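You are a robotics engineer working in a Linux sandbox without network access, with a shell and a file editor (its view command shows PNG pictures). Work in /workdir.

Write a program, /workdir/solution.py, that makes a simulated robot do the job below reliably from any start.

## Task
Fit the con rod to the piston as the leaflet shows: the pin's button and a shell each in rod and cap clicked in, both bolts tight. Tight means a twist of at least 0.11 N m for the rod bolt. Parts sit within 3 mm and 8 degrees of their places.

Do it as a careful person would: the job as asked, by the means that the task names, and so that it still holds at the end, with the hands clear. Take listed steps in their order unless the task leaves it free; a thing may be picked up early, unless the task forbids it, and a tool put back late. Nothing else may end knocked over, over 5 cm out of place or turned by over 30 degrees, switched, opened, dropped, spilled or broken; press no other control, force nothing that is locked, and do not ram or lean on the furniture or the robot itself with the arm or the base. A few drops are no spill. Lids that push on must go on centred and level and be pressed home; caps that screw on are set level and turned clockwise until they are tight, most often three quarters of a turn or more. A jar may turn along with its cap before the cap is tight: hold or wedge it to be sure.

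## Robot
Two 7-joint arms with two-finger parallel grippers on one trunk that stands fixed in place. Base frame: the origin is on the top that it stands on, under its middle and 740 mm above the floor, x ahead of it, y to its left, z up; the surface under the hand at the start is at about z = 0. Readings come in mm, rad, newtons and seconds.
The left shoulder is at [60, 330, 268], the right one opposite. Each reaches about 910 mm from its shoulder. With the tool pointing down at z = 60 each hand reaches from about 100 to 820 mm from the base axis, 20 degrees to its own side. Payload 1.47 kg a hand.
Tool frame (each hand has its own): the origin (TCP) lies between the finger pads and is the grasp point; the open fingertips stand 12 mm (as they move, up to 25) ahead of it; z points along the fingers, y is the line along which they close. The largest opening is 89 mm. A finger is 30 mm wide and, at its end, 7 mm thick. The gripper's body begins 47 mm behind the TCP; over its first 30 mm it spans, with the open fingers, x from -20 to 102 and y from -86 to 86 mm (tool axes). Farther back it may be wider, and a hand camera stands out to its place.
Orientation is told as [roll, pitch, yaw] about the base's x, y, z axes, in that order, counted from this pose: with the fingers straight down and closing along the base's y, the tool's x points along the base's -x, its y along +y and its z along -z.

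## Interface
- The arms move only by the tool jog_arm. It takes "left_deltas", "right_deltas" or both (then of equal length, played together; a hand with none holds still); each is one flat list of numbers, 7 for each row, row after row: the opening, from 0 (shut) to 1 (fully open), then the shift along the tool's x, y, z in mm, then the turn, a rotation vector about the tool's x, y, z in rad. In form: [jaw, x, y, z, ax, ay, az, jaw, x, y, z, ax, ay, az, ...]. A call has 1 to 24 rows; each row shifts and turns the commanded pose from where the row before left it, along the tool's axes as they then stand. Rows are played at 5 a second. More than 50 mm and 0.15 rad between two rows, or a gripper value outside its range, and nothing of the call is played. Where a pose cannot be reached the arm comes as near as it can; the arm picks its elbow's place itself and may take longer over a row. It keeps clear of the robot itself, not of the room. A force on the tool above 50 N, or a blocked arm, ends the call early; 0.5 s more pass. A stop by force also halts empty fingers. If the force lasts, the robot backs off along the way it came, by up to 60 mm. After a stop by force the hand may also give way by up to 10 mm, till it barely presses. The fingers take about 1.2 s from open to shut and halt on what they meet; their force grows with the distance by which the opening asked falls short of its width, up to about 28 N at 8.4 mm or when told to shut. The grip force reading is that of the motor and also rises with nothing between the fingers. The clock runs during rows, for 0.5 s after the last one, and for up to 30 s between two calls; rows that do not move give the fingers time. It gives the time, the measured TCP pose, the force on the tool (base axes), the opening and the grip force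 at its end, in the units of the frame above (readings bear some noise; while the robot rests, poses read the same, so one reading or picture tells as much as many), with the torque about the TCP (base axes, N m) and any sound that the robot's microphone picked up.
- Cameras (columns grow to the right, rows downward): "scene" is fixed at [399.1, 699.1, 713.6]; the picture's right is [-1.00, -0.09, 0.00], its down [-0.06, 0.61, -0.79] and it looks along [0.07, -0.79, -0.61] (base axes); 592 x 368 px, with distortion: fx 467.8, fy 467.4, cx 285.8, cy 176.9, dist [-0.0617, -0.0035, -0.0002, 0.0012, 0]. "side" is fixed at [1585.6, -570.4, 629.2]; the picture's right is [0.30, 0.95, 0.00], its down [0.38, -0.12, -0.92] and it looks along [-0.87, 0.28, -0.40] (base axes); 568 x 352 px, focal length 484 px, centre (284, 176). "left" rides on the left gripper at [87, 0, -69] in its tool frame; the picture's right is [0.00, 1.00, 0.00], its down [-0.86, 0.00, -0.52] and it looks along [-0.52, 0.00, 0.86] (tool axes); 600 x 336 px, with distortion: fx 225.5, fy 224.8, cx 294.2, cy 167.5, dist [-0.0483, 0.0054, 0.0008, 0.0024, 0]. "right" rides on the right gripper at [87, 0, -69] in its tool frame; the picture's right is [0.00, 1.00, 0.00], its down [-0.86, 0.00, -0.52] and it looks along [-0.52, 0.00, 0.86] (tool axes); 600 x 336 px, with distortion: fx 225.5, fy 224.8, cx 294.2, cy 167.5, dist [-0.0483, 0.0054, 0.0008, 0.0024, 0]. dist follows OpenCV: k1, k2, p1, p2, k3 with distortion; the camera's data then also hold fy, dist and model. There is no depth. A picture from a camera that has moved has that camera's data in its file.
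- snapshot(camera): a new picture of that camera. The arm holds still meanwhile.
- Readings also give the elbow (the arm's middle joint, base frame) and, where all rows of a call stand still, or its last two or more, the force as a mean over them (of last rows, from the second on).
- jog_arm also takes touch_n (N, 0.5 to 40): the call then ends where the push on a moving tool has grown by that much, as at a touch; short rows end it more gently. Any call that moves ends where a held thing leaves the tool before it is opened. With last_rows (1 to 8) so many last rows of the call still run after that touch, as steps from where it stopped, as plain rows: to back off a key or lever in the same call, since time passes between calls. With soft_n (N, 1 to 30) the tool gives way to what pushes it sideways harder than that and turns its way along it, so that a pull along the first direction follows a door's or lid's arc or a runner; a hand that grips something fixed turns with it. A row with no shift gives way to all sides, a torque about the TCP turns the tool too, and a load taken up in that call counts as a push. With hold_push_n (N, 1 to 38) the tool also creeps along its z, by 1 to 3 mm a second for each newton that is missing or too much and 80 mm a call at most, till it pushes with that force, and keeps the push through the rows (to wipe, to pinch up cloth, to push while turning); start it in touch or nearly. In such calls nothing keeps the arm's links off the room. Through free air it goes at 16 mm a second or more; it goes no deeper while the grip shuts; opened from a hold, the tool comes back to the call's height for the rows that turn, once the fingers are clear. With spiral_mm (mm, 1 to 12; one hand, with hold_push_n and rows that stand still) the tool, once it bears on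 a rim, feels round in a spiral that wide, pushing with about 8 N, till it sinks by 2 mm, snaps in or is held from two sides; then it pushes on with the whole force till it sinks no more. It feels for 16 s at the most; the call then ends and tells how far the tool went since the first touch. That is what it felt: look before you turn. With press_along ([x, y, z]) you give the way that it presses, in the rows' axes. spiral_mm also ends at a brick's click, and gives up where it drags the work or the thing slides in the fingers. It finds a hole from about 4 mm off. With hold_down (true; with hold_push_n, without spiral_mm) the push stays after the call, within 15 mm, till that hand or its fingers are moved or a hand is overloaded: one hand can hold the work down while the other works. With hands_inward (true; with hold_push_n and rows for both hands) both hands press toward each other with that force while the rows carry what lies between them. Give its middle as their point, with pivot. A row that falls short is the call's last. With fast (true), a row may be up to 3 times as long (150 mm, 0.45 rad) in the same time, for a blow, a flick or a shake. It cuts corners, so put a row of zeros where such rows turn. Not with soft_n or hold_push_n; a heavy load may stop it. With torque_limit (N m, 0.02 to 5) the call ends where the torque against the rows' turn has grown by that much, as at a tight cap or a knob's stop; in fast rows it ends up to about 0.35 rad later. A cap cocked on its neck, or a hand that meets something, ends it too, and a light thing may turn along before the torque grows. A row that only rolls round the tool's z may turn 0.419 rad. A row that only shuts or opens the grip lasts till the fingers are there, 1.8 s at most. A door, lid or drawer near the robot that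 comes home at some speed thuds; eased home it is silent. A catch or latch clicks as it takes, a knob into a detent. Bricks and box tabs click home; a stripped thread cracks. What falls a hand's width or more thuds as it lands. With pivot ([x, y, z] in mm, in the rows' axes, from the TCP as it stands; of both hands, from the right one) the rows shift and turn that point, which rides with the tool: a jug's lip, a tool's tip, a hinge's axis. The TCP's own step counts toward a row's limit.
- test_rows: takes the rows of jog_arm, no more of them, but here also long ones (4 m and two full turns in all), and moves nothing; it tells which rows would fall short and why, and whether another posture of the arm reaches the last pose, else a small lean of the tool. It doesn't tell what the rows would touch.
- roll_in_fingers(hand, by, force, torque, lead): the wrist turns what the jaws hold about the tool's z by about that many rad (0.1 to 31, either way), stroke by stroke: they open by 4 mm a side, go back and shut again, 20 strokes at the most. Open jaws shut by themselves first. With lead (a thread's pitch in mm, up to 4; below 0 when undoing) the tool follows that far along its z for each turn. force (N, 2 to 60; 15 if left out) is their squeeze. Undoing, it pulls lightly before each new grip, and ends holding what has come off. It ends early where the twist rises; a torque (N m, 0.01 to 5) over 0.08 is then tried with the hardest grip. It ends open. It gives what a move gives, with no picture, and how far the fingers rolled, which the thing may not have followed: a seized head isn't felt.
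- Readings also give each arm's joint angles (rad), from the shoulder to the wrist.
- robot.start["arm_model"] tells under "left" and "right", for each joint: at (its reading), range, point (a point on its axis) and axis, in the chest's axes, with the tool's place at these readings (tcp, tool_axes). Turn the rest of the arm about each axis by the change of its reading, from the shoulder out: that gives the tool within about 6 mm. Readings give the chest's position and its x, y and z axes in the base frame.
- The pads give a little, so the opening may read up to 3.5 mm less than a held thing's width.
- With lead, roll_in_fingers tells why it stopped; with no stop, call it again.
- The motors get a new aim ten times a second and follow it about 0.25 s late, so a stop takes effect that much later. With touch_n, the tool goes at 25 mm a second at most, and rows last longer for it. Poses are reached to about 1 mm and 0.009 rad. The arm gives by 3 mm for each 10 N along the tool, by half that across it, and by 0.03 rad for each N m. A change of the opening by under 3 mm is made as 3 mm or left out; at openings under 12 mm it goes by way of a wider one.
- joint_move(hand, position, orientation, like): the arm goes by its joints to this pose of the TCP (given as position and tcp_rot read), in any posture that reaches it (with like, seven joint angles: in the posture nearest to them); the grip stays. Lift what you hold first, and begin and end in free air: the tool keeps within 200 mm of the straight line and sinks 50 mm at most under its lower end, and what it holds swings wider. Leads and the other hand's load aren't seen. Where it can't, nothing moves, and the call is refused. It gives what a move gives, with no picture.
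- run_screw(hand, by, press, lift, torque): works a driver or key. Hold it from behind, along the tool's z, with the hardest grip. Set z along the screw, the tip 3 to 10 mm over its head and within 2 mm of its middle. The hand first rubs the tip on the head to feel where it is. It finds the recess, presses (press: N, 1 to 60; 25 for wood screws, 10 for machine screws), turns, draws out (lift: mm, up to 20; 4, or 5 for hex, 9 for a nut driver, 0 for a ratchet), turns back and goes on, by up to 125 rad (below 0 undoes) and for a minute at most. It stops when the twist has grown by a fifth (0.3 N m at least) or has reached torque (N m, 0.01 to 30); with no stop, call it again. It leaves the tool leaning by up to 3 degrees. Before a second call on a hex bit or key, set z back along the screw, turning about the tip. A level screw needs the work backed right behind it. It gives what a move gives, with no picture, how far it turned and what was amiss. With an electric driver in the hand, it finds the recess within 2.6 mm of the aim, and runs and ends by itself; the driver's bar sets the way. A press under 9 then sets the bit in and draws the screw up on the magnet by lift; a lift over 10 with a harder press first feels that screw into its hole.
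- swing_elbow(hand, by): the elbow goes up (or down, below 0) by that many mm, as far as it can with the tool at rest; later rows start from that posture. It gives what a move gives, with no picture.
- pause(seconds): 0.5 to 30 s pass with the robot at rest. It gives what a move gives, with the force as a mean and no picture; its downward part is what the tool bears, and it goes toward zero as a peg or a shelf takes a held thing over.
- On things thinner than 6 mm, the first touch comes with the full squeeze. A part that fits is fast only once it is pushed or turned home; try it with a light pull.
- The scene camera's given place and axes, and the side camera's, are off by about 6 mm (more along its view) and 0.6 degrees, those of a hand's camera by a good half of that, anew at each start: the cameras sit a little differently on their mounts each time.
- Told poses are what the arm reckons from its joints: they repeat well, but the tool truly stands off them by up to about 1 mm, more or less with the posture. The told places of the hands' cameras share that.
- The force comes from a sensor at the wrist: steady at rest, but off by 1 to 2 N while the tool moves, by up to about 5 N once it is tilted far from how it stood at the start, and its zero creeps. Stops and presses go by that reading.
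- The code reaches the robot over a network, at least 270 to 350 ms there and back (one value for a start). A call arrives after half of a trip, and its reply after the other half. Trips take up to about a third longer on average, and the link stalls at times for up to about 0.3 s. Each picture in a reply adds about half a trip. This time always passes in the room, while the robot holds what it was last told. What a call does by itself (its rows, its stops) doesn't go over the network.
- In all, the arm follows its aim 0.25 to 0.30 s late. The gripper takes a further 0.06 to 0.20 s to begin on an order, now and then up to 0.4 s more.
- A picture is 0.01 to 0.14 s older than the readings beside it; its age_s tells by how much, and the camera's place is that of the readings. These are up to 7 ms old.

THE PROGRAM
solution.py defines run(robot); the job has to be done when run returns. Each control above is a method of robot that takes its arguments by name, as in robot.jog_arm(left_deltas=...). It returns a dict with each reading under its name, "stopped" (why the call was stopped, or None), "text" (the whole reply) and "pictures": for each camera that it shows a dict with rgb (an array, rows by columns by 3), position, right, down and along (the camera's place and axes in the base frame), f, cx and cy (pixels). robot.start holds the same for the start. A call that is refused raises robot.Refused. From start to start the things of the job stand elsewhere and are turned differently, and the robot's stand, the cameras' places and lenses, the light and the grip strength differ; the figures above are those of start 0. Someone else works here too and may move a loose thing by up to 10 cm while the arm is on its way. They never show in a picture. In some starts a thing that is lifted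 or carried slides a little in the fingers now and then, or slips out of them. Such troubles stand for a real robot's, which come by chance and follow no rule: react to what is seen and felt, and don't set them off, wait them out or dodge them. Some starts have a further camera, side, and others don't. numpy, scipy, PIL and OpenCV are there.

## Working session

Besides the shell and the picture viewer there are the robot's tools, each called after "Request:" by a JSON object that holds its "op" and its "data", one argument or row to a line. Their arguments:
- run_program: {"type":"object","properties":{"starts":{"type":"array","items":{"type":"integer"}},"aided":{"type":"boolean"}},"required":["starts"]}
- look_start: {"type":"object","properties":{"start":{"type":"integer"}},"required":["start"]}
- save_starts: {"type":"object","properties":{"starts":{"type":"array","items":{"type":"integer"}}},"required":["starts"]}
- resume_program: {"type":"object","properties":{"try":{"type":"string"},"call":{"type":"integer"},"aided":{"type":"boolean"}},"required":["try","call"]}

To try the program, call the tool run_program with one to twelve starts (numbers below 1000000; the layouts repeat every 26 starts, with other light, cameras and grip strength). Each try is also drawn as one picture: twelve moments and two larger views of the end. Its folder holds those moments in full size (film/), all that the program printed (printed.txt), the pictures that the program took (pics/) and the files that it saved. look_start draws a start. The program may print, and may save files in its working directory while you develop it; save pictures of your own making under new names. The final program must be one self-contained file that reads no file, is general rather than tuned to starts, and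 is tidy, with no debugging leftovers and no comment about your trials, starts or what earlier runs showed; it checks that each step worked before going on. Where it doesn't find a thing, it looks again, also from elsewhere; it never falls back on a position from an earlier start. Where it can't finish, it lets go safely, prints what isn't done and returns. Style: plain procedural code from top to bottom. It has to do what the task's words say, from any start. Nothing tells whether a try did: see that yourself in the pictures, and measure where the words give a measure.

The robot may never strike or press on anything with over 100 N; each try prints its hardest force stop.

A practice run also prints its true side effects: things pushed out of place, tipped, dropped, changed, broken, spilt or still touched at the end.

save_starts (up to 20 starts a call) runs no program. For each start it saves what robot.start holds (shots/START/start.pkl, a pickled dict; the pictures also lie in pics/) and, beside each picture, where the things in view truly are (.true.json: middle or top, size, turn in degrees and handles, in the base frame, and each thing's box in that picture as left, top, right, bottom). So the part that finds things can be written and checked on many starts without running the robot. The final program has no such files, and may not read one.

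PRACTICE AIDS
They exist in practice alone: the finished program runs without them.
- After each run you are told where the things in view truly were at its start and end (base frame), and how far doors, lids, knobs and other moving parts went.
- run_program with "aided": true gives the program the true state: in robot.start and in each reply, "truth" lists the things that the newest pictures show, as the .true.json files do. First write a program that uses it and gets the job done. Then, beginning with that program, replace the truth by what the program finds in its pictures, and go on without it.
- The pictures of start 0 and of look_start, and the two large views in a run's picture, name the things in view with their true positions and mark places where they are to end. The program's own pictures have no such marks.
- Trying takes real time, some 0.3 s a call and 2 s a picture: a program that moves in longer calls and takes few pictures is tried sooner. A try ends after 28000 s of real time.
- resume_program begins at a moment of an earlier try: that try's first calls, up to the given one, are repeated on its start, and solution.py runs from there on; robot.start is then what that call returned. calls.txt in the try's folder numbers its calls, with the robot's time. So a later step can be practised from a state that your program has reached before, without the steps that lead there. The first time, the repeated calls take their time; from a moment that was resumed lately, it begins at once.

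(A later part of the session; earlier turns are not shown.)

```bash
cd /workdir && ls && wc -l src/*.py dev.py && cat b.sh
```

```text
b.sh
base.py
cal
dev.py
exp.py
exp_lib.py
pics
runs
shots
solution.py
src
start0
tools
v
   168 src/10_kin.py
   149 src/20_world.py
   243 src/30_motion.py
   260 src/40_fit.py
    87 src/45_shapes.py
   141 src/55_look.py
   204 src/57_find.py
   166 src/58_grasp.py
   209 src/60_handle.py
   185 src/65_fit_in.py
   168 src/70_job.py
    75 dev.py
  2055 total
# sh b.sh [RUN_FOLDER FIRST_STEP LAST_STEP]: dev build, optionally resuming with the saved state of that step
cd /workdir; cat src/[1-7]*.py dev.py > solution.py
if [ -n "$1" ]; then python3 - "$@" <<'P'
import sys,pickle,re
d,i,j=sys.argv[1],int(sys.argv[2]),int(sys.argv[3])
st=pickle.dumps(pickle.load(open(f'runs/{d}/step{i}.pkl','rb'))['S']).hex()
open('solution.py','a').write(f"RESUME={(d,i,j)!r}\nSTATE={st!r}\n")
print([l for l in open(f'runs/{d}/log.txt') if l.startswith(f'===== {i} ')])
P
fi
python3 -m pyflakes solution.py 2>/dev/null | head
```

```bash
cd /workdir && cat src/10_kin.py src/20_world.py
```

```text
import numpy as np
import cv2
from scipy.spatial.transform import Rotation
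from scipy.spatial.distance import cdist
from scipy import ndimage

# ----------------------------------------------------------------------------------------------
# Geometry helpers. Poses are 4 x 4 matrices, lengths are in mm.
# ----------------------------------------------------------------------------------------------
EX, EY, EZ = np.eye(3)
DOWN = np.diag([-1.0, 1.0, -1.0])
HANDS = ("left", "right")
OTHER = {"left": "right", "right": "left"}
rad = np.radians
norm = np.linalg.norm


def unit(v):
    v = np.asarray(v, float)
    return v / np.maximum(norm(v, axis=-1, keepdims=True), 1e-12)


def rot(vector):
    return Rotation.from_rotvec(np.asarray(vector, float)).as_matrix()


def rotvec(R):
    return Rotation.from_matrix(R).as_rotvec()


def frame(p=(0, 0, 0), R=None):
    T = np.eye(4)
    T[:3, 3] = p
    if R is not None:
        T[:3, :3] = R
    return T


def shift(x=0.0, y=0.0, z=0.0):
    return frame((x, y, z))


def turn(axis, angle):
    return frame(R=rot(unit(axis) * angle))


def inv(T):
    return frame(-T[:3, :3].T @ T[:3, 3], T[:3, :3].T)


def apply(T, points):
    return np.asarray(points, float) @ T[:3, :3].T + T[:3, 3]


def moved(T, offset):
    return frame(T[:3, 3] + offset, T[:3, :3])


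def axes(z, y):
    """The rotation with this z axis whose y axis lies nearest to y."""
    z = unit(z)
    x = unit(np.cross(y, z))
    return np.stack([x, np.cross(z, x), z], axis=1)


def heading(angle):
    return np.array([np.cos(angle), np.sin(angle), 0.0])


def gap_between(A, B):
    return norm(A[:3, 3] - B[:3, 3]), norm(rotvec(A[:3, :3].T @ B[:3, :3]))


def blend(A, B, s):
    R = A[:3, :3] @ rot(s * rotvec(A[:3, :3].T @ B[:3, :3]))
    return frame((1 - s) * A[:3, 3] + s * B[:3, 3], R)


# ----------------------------------------------------------------------------------------------
# Arm kinematics. Joint vectors are in the right arm's sense; MIRROR converts the left arm's.
# ----------------------------------------------------------------------------------------------
MIRROR = {"left": np.array([-1.0, 1, -1, 1, -1, 1, -1]), "right": np.ones(7)}
SHOULDER = {"left": np.array([60.0, 330, 268]), "right": np.array([60.0, -330, 268])}
UPPER_ARM = np.array([52.5, 0, 293.0])
FOREARM = np.array([-77.5, 0, 342.5])
WRIST = np.array([-76.0, 0, 246.8])
FLANGE_TO_TOOL = np.diag([-1.0, -1.0, 1.0])
Q_LOW = np.array([-3.054, -2.024, -3.054, -0.052, -3.054, -1.658, -3.054])
Q_HIGH = np.array([3.054, 2.059, 3.054, 3.159, 3.054, 3.106, 3.054])


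def about(axis, angles):
    """Rotations about y (axis 1) or z (axis 2) for an array of angles."""
    c, s = np.cos(angles), np.sin(angles)
    R = np.zeros(np.shape(angles) + (3, 3))
    i, j = (2, 0) if axis == 1 else (0, 1)
    R[..., axis, axis] = 1
    R[..., i, i] = R[..., j, j] = c
    R[..., i, j], R[..., j, i] = -s, s
    return R


def links(hand, q):
    """Rotations and origins of the seven links for joint vectors q (n x 7); the last is the tool."""
    R, Rs = np.eye(3), []
    for i, axis in enumerate((2, 1, 2, 1, 2, 1, 2)):
        R = R @ about(axis, q[:, i])
        Rs.append(R)
    Rs[6] = Rs[6] @ FLANGE_TO_TOOL
    shoulder = np.broadcast_to(SHOULDER[hand], (len(q), 3))
    elbow = shoulder + Rs[2] @ UPPER_ARM
    wrist = elbow + Rs[3] @ FOREARM
    return Rs, [shoulder, shoulder, shoulder, elbow, wrist, wrist, wrist + Rs[5] @ WRIST]


def tool_pose(hand, q):
    Rs, ps = links(hand, np.asarray(q)[None])
    return frame(ps[6][0], Rs[6][0])


def postures(hand, T, count=48):
    """All joint vectors that reach the tool pose T, sampled over the last joint."""
    q7 = np.linspace(Q_LOW[6] + 0.05, Q_HIGH[6] - 0.05, count)
    R6 = T[:3, :3] @ FLANGE_TO_TOOL @ about(2, -q7)
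    reach = T[:3, 3] - R6 @ WRIST - SHOULDER[hand]
    a, b = norm(UPPER_ARM), norm(FOREARM)
    bend = (norm(reach, axis=1) ** 2 - a * a - b * b) / (2 * a * b)
    straight = np.arctan2(UPPER_ARM[0], UPPER_ARM[2]) - np.arctan2(FOREARM[0], FOREARM[2])
    q4 = straight + np.arccos(np.clip(bend, -1, 1))
    local = unit(UPPER_ARM + about(1, q4) @ FOREARM)
    lean = q4 - np.arctan2(local[:, 0], local[:, 2])
    w, y6 = unit(reach), R6[:, :, 1]
    along = np.sum(w * y6, axis=1)
    e1 = unit(y6 - along[:, None] * w)
    c = -along / np.tan(lean) / np.sqrt(np.maximum(1 - along ** 2, 1e-12))
    valid = (np.abs(bend) < 1) & (np.abs(c) < 1)
    found = []
    for side in (1, -1):
        n = c[:, None] * e1 + side * np.sqrt(np.maximum(1 - c * c, 0))[:, None] * np.cross(w, e1)
        R3 = np.stack([n, np.cross(w, n), w], axis=2) @ about(1, lean - q4)
        R56 = np.swapaxes(R3 @ about(1, q4), 1, 2) @ R6
        q5 = np.arctan2(-R56[:, 0, 1], R56[:, 1, 1])
        q6 = np.arctan2(-R56[:, 2, 0], R56[:, 2, 2])
        for s in (1, -1):
            q1 = np.arctan2(s * R3[:, 1, 2], s * R3[:, 0, 2])
            q2 = s * np.arccos(np.clip(R3[:, 2, 2], -1, 1))
            q3 = np.arctan2(s * R3[:, 2, 1], -s * R3[:, 2, 0])
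            found.append(np.stack([q1, q2, q3, q4, q5, q6, q7], axis=1)[valid])
    q = np.concatenate(found)
    return q[joint_room(q) > 0.03]


def joint_room(q):
    return np.minimum(q - Q_LOW, Q_HIGH - q).min(axis=-1)


def follow(hand, q, T):
    """Where the joints q (n x 7) go when the tool is led to a nearby pose T by the least motion."""
    for _ in range(3):
        Rs, ps = links(hand, q)
        spin = np.stack([Rs[i][:, :, a] for i, a in enumerate((2, 1, 2, 1, 2, 1, 2))], axis=1)
        arm = ps[6][:, None] - np.stack(ps, axis=1)
        J = np.swapaxes(np.concatenate([np.cross(spin, arm) / 300, spin], axis=2), 1, 2)
        twist = 0.5 * np.cross(Rs[6], T[:3, :3][None], axis=1).sum(axis=2)
        error = np.concatenate([(T[:3, 3] - ps[6]) / 300, twist], axis=1)
        step = np.linalg.solve(J @ np.swapaxes(J, 1, 2) + 1e-4 * np.eye(6), error[:, :, None])
        q = q + (np.swapaxes(J, 1, 2) @ step)[:, :, 0]
    return q, norm(error, axis=1) < 0.004


# ----------------------------------------------------------------------------------------------
# What the arms must keep clear of. An obstacle is an upright rounded box: (pose, half size, radius).
# ----------------------------------------------------------------------------------------------
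S = {}  # everything that is known about the robot and the bench during a run


def block(T, low, high):
    low, high = np.array(low, float), np.array(high, float)
    return T @ frame((low + high) / 2), np.abs(high - low) / 2, 0.0


def drum(T, radius, low, high):
    return T @ shift(z=(low + high) / 2), np.array([0, 0, (high - low) / 2]), float(radius)


def robot_obstacles():
    world, mast = np.eye(4), shift(-8, 0, 100) @ turn(EY, rad(-13))
    found = {"mast": [drum(world, 46, 0, 48), drum(world, 36, 48, 88), block(world, (-92, -24, 84), (72, 24, 110)),
                      drum(mast, 22, 0, 900), block(mast, (-60, -90, 640), (70, 90, 900))]}
    for hand in HANDS:
        foot = frame(SHOULDER[hand] * [1, 1, 0])
        found[hand + " pedestal"] = [drum(foot, 65, 0, 14), drum(foot, 47, 0, 215), block(foot, (-95, -15, 20), (0, 15, 60))]
    return found


def bench_obstacles(F):
    """The fixture and what is fixed to the bench with it; F is the fixture's pose."""
    posts = [block(F, (-96, -57, 0), (96, 57, 11))] + [drum(F @ shift(s * 82, t * 43), 7, 0, 18) for s in (-1, 1) for t in (-1, 1)]
    for s in (-1, 1):
        posts += [block(F, (s * 56.5, -16, 0), (s * 71, 16, 171)), block(F, (s * 29.5, -16, 163), (s * 60, 16, 171)),
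                  block(F, (s * 34, -16, 171), (s * 72, 16, 185))]
    piston = [drum(F, 50, 0, 22), drum(F, 42, 0, 35), block(F, (-30, -33, 0), (30, 42, 72)),
              block(F, (-42, -32, 0), (-25, 32, 78)), block(F, (25, -32, 0), (42, 32, 78))]
    holders = [block(F, (164, -94, 0), (196, -66, 21)), block(F, (180, 36, 0), (320, 64, 3)),
               drum(F @ shift(198, 50), 10, 0, 18), drum(F @ shift(250, 50), 9, 0, 36), drum(F @ shift(302, 50), 9, 0, 36),
               block(F, (-432, 32, 0), (-277, 48, 14))]
    return {"posts": posts, "piston": piston, "holders": holders, "wall": [block(F, (-1500, 535, -10), (1500, 700, 1500))],
            "cartons": [block(F, (355, 360, 0), (900, 535, 75))]}


def distances(points, obstacles):
    """Signed distance from each point (... x 3) to the nearest of the obstacles."""
    flat = points.reshape(-1, 3).astype(np.float32)
    nearest = np.full(len(flat), 200.0, np.float32)
    low, high = flat.min(axis=0), flat.max(axis=0)
    for T, half, radius in obstacles:
        span = np.abs(T[:3, :3]) @ (half + [radius, radius, 0]) + 110
        if np.any(T[:3, 3] - span > high) or np.any(T[:3, 3] + span < low):
            continue
        x, y, z = np.abs(T[:3, :3].T.astype(np.float32) @ (flat - T[:3, 3].astype(np.float32)).T) - half[:, None].astype(np.float32)
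        side = np.hypot(np.maximum(x, 0), np.maximum(y, 0)) + np.minimum(np.maximum(x, y), 0) - radius
        nearest = np.minimum(nearest, np.hypot(np.maximum(side, 0), np.maximum(z, 0)) + np.minimum(np.maximum(side, z), 0))
    return nearest.reshape(points.shape[:-1])


def obstacles(skip=()):
    return [solid for name, solids in S["obstacles"].items() if name not in skip for solid in solids]


def tip(gap):
    """How far the fingertips stand ahead of the TCP at this opening."""
    return -30 + np.sqrt(55.0 ** 2 - (gap / 2 - 8.9) ** 2)


def gripper_balls(gap):
    """Balls (x, y, z, radius) in the tool frame that cover the gripper and its camera."""
    y, z = gap / 2, tip(gap)
    elbow = np.array([np.interp(gap, (0, 24, 89), (39, 49, 73)), np.interp(gap, (0, 24, 89), (-45, -50, -68))])
    joint = np.array([y + 11, z - 46])
    balls = []
    for s in (-1, 1):
        balls += [(x, s * (y + 3.2), z - d, 3.2) for x in (-12, -4, 4, 12) for d in (3, 10, 18, 26, 35)]
        balls += [(x, s * (y + 8), z - d, 4) for x in (-6, 6) for d in (14, 23, 32)]
        balls += [(x, s * joint[0], joint[1], 8) for x in (-8, 8)]
        balls += [(0, s * p[0], p[1], 10) for p in (elbow, (2 * elbow + joint) / 3, (elbow + 2 * joint) / 3)]
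        balls += [(x, s * 38, -60, 17) for x in (-5, 15)] + [(4, s * 27, -88, 31), (2, s * 18, -122, 37)]
        balls += [(-44, s * 9, d, 16) for d in (-92, -112)] + [(x, s * 7, d, 15) for x, d in ((88, -88), (96, -79))]
    balls += [(5, s * 12, -70, 26) for s in (-1, 1)]
    return np.array(balls + [(48, 0, -114, 10), (66, 0, -102, 10), (0, 0, -160, 41)], float)


ARM_BALLS = np.array([(0, 0, 0, -10, 54), (0, 0, 62, 0, 54), (1, 0, 55, 75, 56), (1, 0, 5, 135, 56), (2, 15, 0, 220, 54),
                      (3, 0, 40, 0, 56), (3, 0, -40, 0, 56), (3, -50, 0, 40, 58), (3, -77, 0, 105, 48), (3, -77, 0, 165, 45),
                      (4, 0, 0, -115, 46), (4, 0, 0, -60, 52), (5, 0, 22, 0, 46), (5, 0, -22, 0, 46), (5, -40, 0, 5, 46),
                      (5, -76, 0, 0, 44), (5, -76, 0, 45, 41)], float)


def arm_balls(hand, q):
    """Centres of the balls that cover the arm at joint vectors q, and the tool's rotations and places."""
    Rs, ps = links(hand, q)
    side = np.array([1, MIRROR[hand][0], 1])
    return np.stack([ps[int(b[0])] + Rs[int(b[0])] @ (b[1:4] * side) for b in ARM_BALLS], axis=1), Rs[6], ps[6]


def whole_arm(hand):
    """Balls that cover an arm as it stands, with its gripper and what that holds."""
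    centres, R, p = arm_balls(hand, joints(hand)[None])
    tool = tool_balls(hand)
    return np.concatenate([np.c_[centres[0], ARM_BALLS[:, 4]], np.c_[tool[:, :3] @ R[0].T + p[0], tool[:, 3]]])


def tool_balls(hand):
    """A coarse cover of the gripper as it is, with its load."""
    balls = gripper_balls(reading(hand, "finger_gap"))
    fingers = [(0, s * (reading(hand, "finger_gap") / 2 + 4), z, 19) for s in (-1, 1) for z in (12, -12)]
    return np.concatenate([balls[balls[:, 3] >= 10], fingers, S["held"][hand]["balls"] if hand in S["held"] else np.zeros((0, 4))])


def apart(centres, radii, balls):
    """Least gap between sets of balls (n x m x 3, m) and other balls (k x 4), for each of the n sets."""
    gaps = cdist(centres.reshape(-1, 3), balls[:, :3]) - balls[:, 3]
    return (gaps.min(axis=1).reshape(centres.shape[:2]) - radii).min(axis=1)


def arm_room(hand, q, other=None):
    """Clearance of the links at joint vectors q from the bench, the rest of the robot and each other."""
    centres, R, p = arm_balls(hand, q)
    radii = ARM_BALLS[:, 4]
    room = np.minimum(distances(centres, obstacles([hand + " pedestal"])), centres[:, :, 2]) - radii
    room[:, :2] += 30
    own = distances(centres[:, 7:], S["obstacles"][hand + " pedestal"]) - radii[7:]
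    hand_balls = np.array([(0, 0, 0, 35), (0, 25, -70, 42), (0, -25, -70, 42), (0, 0, -130, 50), (92, 0, -83, 24)], float)
    far = np.concatenate([centres[:, 10:], p[:, None] + hand_balls[:, :3] @ np.swapaxes(R, 1, 2)], axis=1)
    gaps = norm(far[:, :, None] - centres[:, None, :12], axis=3) - np.r_[radii[10:], hand_balls[:, 3]][:, None] - radii[:12]
    folded = np.minimum(gaps[:, :, :4].min(axis=(1, 2)), gaps[:, 7:, 4:].min(axis=(1, 2))) + 8
    room = np.minimum(np.minimum(room.min(axis=1), own.min(axis=1)), folded)
    if other is None:
        return room
    return np.minimum(room, apart(np.concatenate([centres, far[:, 7:]], axis=1), np.r_[radii, hand_balls[:, 3] + 22], other))


def tool_room(poses, balls, skip=(), other=None):
    """Clearance of balls that ride on the tool at these poses: from obstacles, and from the bench top."""
    poses = np.asarray(poses)
    centres = poses[:, None, :3, 3] + balls[:, :3] @ np.swapaxes(poses[:, :3, :3], 1, 2)
    room = (distances(centres, obstacles(skip)) - balls[:, 3]).min(axis=1)
    if other is not None:
        room = np.minimum(room, apart(centres, balls[:, 3], other))
    return room, (centres[:, :, 2] - balls[:, 3]).min(axis=1)


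def reading(hand, name):
    return S["reply"][hand + "_" + name]


def joints(hand):
    return np.array(reading(hand, "joint angles")) * MIRROR[hand]
```

```bash
cd /workdir && cat src/30_motion.py
```

```text
# ----------------------------------------------------------------------------------------------
# Moving the arms
# ----------------------------------------------------------------------------------------------
FULL_GAP = 89.0
RANDOM = np.random.default_rng(0)


class Trouble(Exception):
    """A step did not work and has to be looked at again."""


class Hopeless(Exception):
    """A step cannot be done."""


def pose(hand):
    return frame(reading(hand, "position"), Rotation.from_euler("xyz", reading(hand, "tcp_rot")).as_matrix() @ DOWN)


def force(hand):
    return np.array(reading(hand, "contact_force"))


def call(name, **given):
    S["reply"] = getattr(S["robot"], name)(**given)
    S["heard"] += [line for line in S["reply"]["text"].splitlines() if line.startswith("heard")]
    return S["reply"]


def rest(seconds=0.5):
    call("pause", seconds=seconds)


def commanded(hand):
    """The pose that the hand was last told, or the measured one if a stop has changed that."""
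    aim, now = S["aim"][hand], pose(hand)
    off, askew = gap_between(aim, now)
    return frame(aim[:3, 3] if off < 1.0 else now[:3, 3], aim[:3, :3] if askew < 0.011 else now[:3, :3])


def rows_between(hand, A, B, step, twist=0.12):
    distance, angle = gap_between(A, B)
    count = max(1, int(np.ceil(max(distance / step, angle / twist))))
    stations = [blend(A, B, s) for s in np.linspace(0, 1, count + 1)]
    steps = [inv(a) @ b for a, b in zip(stations, stations[1:])]
    return [np.r_[S["jaw"][hand], D[:3, 3], rotvec(D[:3, :3])] for D in steps]


def play(hand, rows, **options):
    """Plays rows and tells why they stopped, or None."""
    for first in range(0, len(rows), 24):
        stopped = call("jog_arm", **{hand + "_deltas": np.ravel(rows[first:first + 24]).tolist()}, **options)["stopped"]
        if stopped:
            S["aim"][hand] = pose(hand)
            return stopped
    return None


def line(hand, *poses, step=20.0, **options):
    """Leads the tool straight through the poses and tells why it stopped, or None."""
    path = [commanded(hand), *poses]
    S["aim"][hand] = poses[-1]
    return play(hand, [row for A, B in zip(path, path[1:]) for row in rows_between(hand, A, B, step)], **options)


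def glide(hand, *poses, step=20.0):
    """A straight move through free air, which has to arrive."""
    stopped = line(hand, *poses, step=step)
    if not stopped and gap_between(pose(hand), poses[-1])[0] > 1.5:
        stopped = line(hand, poses[-1], step=step)
    if stopped or gap_between(pose(hand), poses[-1])[0] > 4:
        raise Trouble(f"the {hand} hand did not arrive ({stopped})")


def settle(hand, T, point=(0, 0, 0)):
    """Trims the hand's place until a point that rides on it stands where the pose T puts it."""
    for _ in range(2):
        error = apply(T, point) - apply(pose(hand), point)
        if not 0.35 < norm(error) < 4:
            return
        play(hand, [np.r_[S["jaw"][hand], error @ T[:3, :3], 0, 0, 0]])


def set_gap(hand, gap):
    """Drives the fingers to an opening and gives the opening that they came to."""
    S["jaw"][hand] = float(np.clip(gap / FULL_GAP, 0, 1))
    play(hand, [np.r_[S["jaw"][hand], np.zeros(6)]] * 2)
    return reading(hand, "finger_gap")


def dense(poses, step, twist):
    found = [poses[0]]
    for A, B in zip(poses, poses[1:]):
        distance, angle = gap_between(A, B)
        count = max(1, int(np.ceil(max(distance / step, angle / twist))))
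        found += [blend(A, B, s) for s in np.linspace(0, 1, count + 1)[1:]]
    return found


def course(hand, poses, start=None, other=None):
    """Costs and postures at the first pose from which the arm can lead the tool through all of them, best first."""
    other = S["parked"][OTHER[hand]] if other is None else other
    first = q = postures(hand, poses[0], 72) if start is None else start[None]
    cost = np.zeros(len(q))
    for T in dense(poses, 45, 0.25):
        if not len(q):
            break
        q, arrived = follow(hand, q, T)
        room, free = arm_room(hand, q, other), joint_room(q)
        strain = (2 * np.maximum(1 - room / 40, 0) ** 2 + 2 * np.maximum(1 - free / 0.45, 0) ** 2
                  + 3 * np.maximum(1.0 - q[:, 3], 0) + 3 * np.maximum(0.35 - np.abs(np.sin(q[:, 5])), 0)
                  + np.maximum(1 - (links(hand, q)[1][3][:, 2] - 200) / 250, 0))
        good = arrived & (room > 0) & (free > 0.06)
        first, q, cost = first[good], q[good], np.maximum(cost, strain)[good]
    cost = cost + 0.04 * np.abs(first - joints(hand)).sum(axis=1) + max((SHOULDER[hand][1] - poses[0][1, 3]) / SHOULDER[hand][1] - 1, 0)
    order = np.argsort(cost)
    return cost[order], first[order]


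def joint_path(hand, goal):
    """Joint vectors that lead from where the arm stands to the goal with room to spare, or None."""
    other, balls = whole_arm(OTHER[hand]), tool_balls(hand)

    def rooms(q):
        Rs, ps = links(hand, q)
        poses = np.tile(np.eye(4), (len(q), 1, 1))
        poses[:, :3, :3], poses[:, :3, 3] = Rs[6], ps[6]
        room, height = tool_room(poses, balls, other=other)
        return arm_room(hand, q, other), np.minimum(room, height - S["unknown height"]), ps[6]

    ends = np.array([joints(hand), goal])
    arm_ends, tool_ends, places = rooms(ends)

    def reach(a, b):
        """The share of the way from a to b that is free."""
        shares = np.linspace(0, 1, int(np.abs(b - a).max() / 0.035) + 2)
        q = a + shares[:, None] * (b - a)
        arm, tool, place = rooms(q)
        bad = arm < np.minimum((arm_ends - 1 + 10 * np.abs(q[:, None] - ends).max(axis=2)).min(axis=1), 12)
        bad |= tool < np.minimum((tool_ends - 2 + 0.2 * cdist(place, places)).min(axis=1), 35)
        return shares[max(bad.argmax() - 3, 0)] if bad.any() else 1.0

    trees = [[[q]] for q in ends]
    for tree in trees:
        for _ in range(4):
            q = tree[-1][-1]
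            raised, arrived = follow(hand, q[None], moved(tool_pose(hand, q), 60 * EZ))
            if arrived[0] and joint_room(raised[0]) > 0.03 and reach(q, raised[0]) == 1:
                tree.append(tree[-1] + [raised[0]])
    path = next((a + b[::-1] for a in trees[0] for b in trees[1] if reach(a[-1], b[-1]) == 1), None)
    for attempt in range(500):
        if path:
            break
        aim = ends[0] + RANDOM.uniform() * (ends[1] - ends[0]) + RANDOM.normal(size=7) * (0.5 + attempt / 200)
        aim, grown = np.clip(aim, Q_LOW + 0.1, Q_HIGH - 0.1), {}
        for side in (attempt % 2, 1 - attempt % 2):
            branch = min(trees[side], key=lambda b: norm(b[-1] - aim))
            share = reach(branch[-1], aim)
            if share == 0:
                break
            aim = branch[-1] + share * (aim - branch[-1])
            grown[side] = branch + [aim]
            trees[side].append(grown[side])
        if len(grown) == 2 and share == 1:
            path = grown[0] + grown[1][-2::-1]
    short = path and [path[0]]
    while path and len(path) > 1:
        path = path[next(i for i in range(len(path) - 1, 0, -1) if i == 1 or reach(path[0], path[i]) == 1):]
        short.append(path[0])
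    return short


def euler(T):
    R = T[:3, :3] @ DOWN
    yaw = np.arctan2(R[1, 0], R[0, 0])
    R = rot(-yaw * EZ) @ R
    return [float(a) for a in (np.arctan2(-R[1, 2], R[1, 1]), np.arctan2(-R[2, 0], R[0, 0]), yaw)]


def swing(hand, a, b, depth=0):
    """One straight stretch in joint space, in pieces that the robot takes as they are."""
    places = links(hand, a + np.linspace(0, 1, 9)[:, None] * (b - a))[1][6]
    bulge = norm(places - np.linspace(places[0], places[-1], 9), axis=1).max()
    if np.abs(b - a).max() < 2.0 and bulge < 110 and places[:, 2].min() > min(places[0, 2], places[-1, 2]) - 25:
        T = tool_pose(hand, b)
        try:
            stopped = call("joint_move", hand=hand, position=T[:3, 3].tolist(), orientation=euler(T), like=(b * MIRROR[hand]).tolist())["stopped"]
            S["aim"][hand] = T
            if stopped:
                raise Trouble(f"the {hand} arm was stopped on its way ({stopped})")
            return np.abs(joints(hand) - b).max() < 0.45
        except S["robot"].Refused:
            if depth >= 2:
                return False
    return swing(hand, a, (a + b) / 2, depth + 1) and swing(hand, (a + b) / 2, b, depth + 1)


def go(hand, choices):
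    """Takes the arm through free air to the first of these postures that it finds a way to."""
    for goal in choices[:12:3]:
        path = joint_path(hand, goal)
        if path and all(swing(hand, a, b) for a, b in zip(path, path[1:]) if np.abs(b - a).max() > 0.004):
            return
    raise Trouble(f"the {hand} arm found no way")


def arm_cover(hand, q):
    """Balls that cover an arm and its open gripper in a posture."""
    centres, R, p = arm_balls(hand, q[None])
    tool = np.array([(0, s * 45, -25, 50) for s in (-1, 1)] + [(0, 0, -110, 65), (90, 0, -83, 28)], float)
    return np.concatenate([np.c_[centres[0], ARM_BALLS[:, 4]], np.c_[tool[:, :3] @ R[0].T + p[0], tool[:, 3]]])


def choose_parking():
    """For each arm a posture in which it keeps out of the other's way."""
    S["parked"] = {hand: arm_cover(hand, joints(hand))[:2] for hand in HANDS}
    S["parking"] = {}
    busy = np.array([S["F"][:2, 3], (300, 0)])
    for hand in HANDS:
        found = []
        for angle in rad(np.arange(-150, 151, 30)):
            T = frame(SHOULDER[hand] + 260 * heading(angle) + 170 * EZ, rot(angle * EZ) @ DOWN)
            if tool_room([T], gripper_balls(FULL_GAP))[0][0] > 30:
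                cost, q = course(hand, [T])
                found += [(c + 4 * np.exp(-cdist(arm_cover(hand, p)[4:, :2], busy) / 250).mean(axis=0).sum(), p) for c, p in zip(cost[:8], q)]
        S["parking"][hand] = np.array([p for _, p in sorted(found, key=lambda entry: entry[0])])
    S["parked"] = {hand: arm_cover(hand, S["parking"][hand][0]) for hand in HANDS}


def park(hand):
    if np.abs(joints(hand) - S["parking"][hand][0]).max() > 0.3:
        go(hand, S["parking"][hand])


def take_up(option):
    """Brings a hand to the first pose of an option, with the other arm out of the way."""
    hand = option["hand"]
    if OTHER[hand] not in S["held"]:
        park(OTHER[hand])
    go(hand, option["postures"])
    return hand
```

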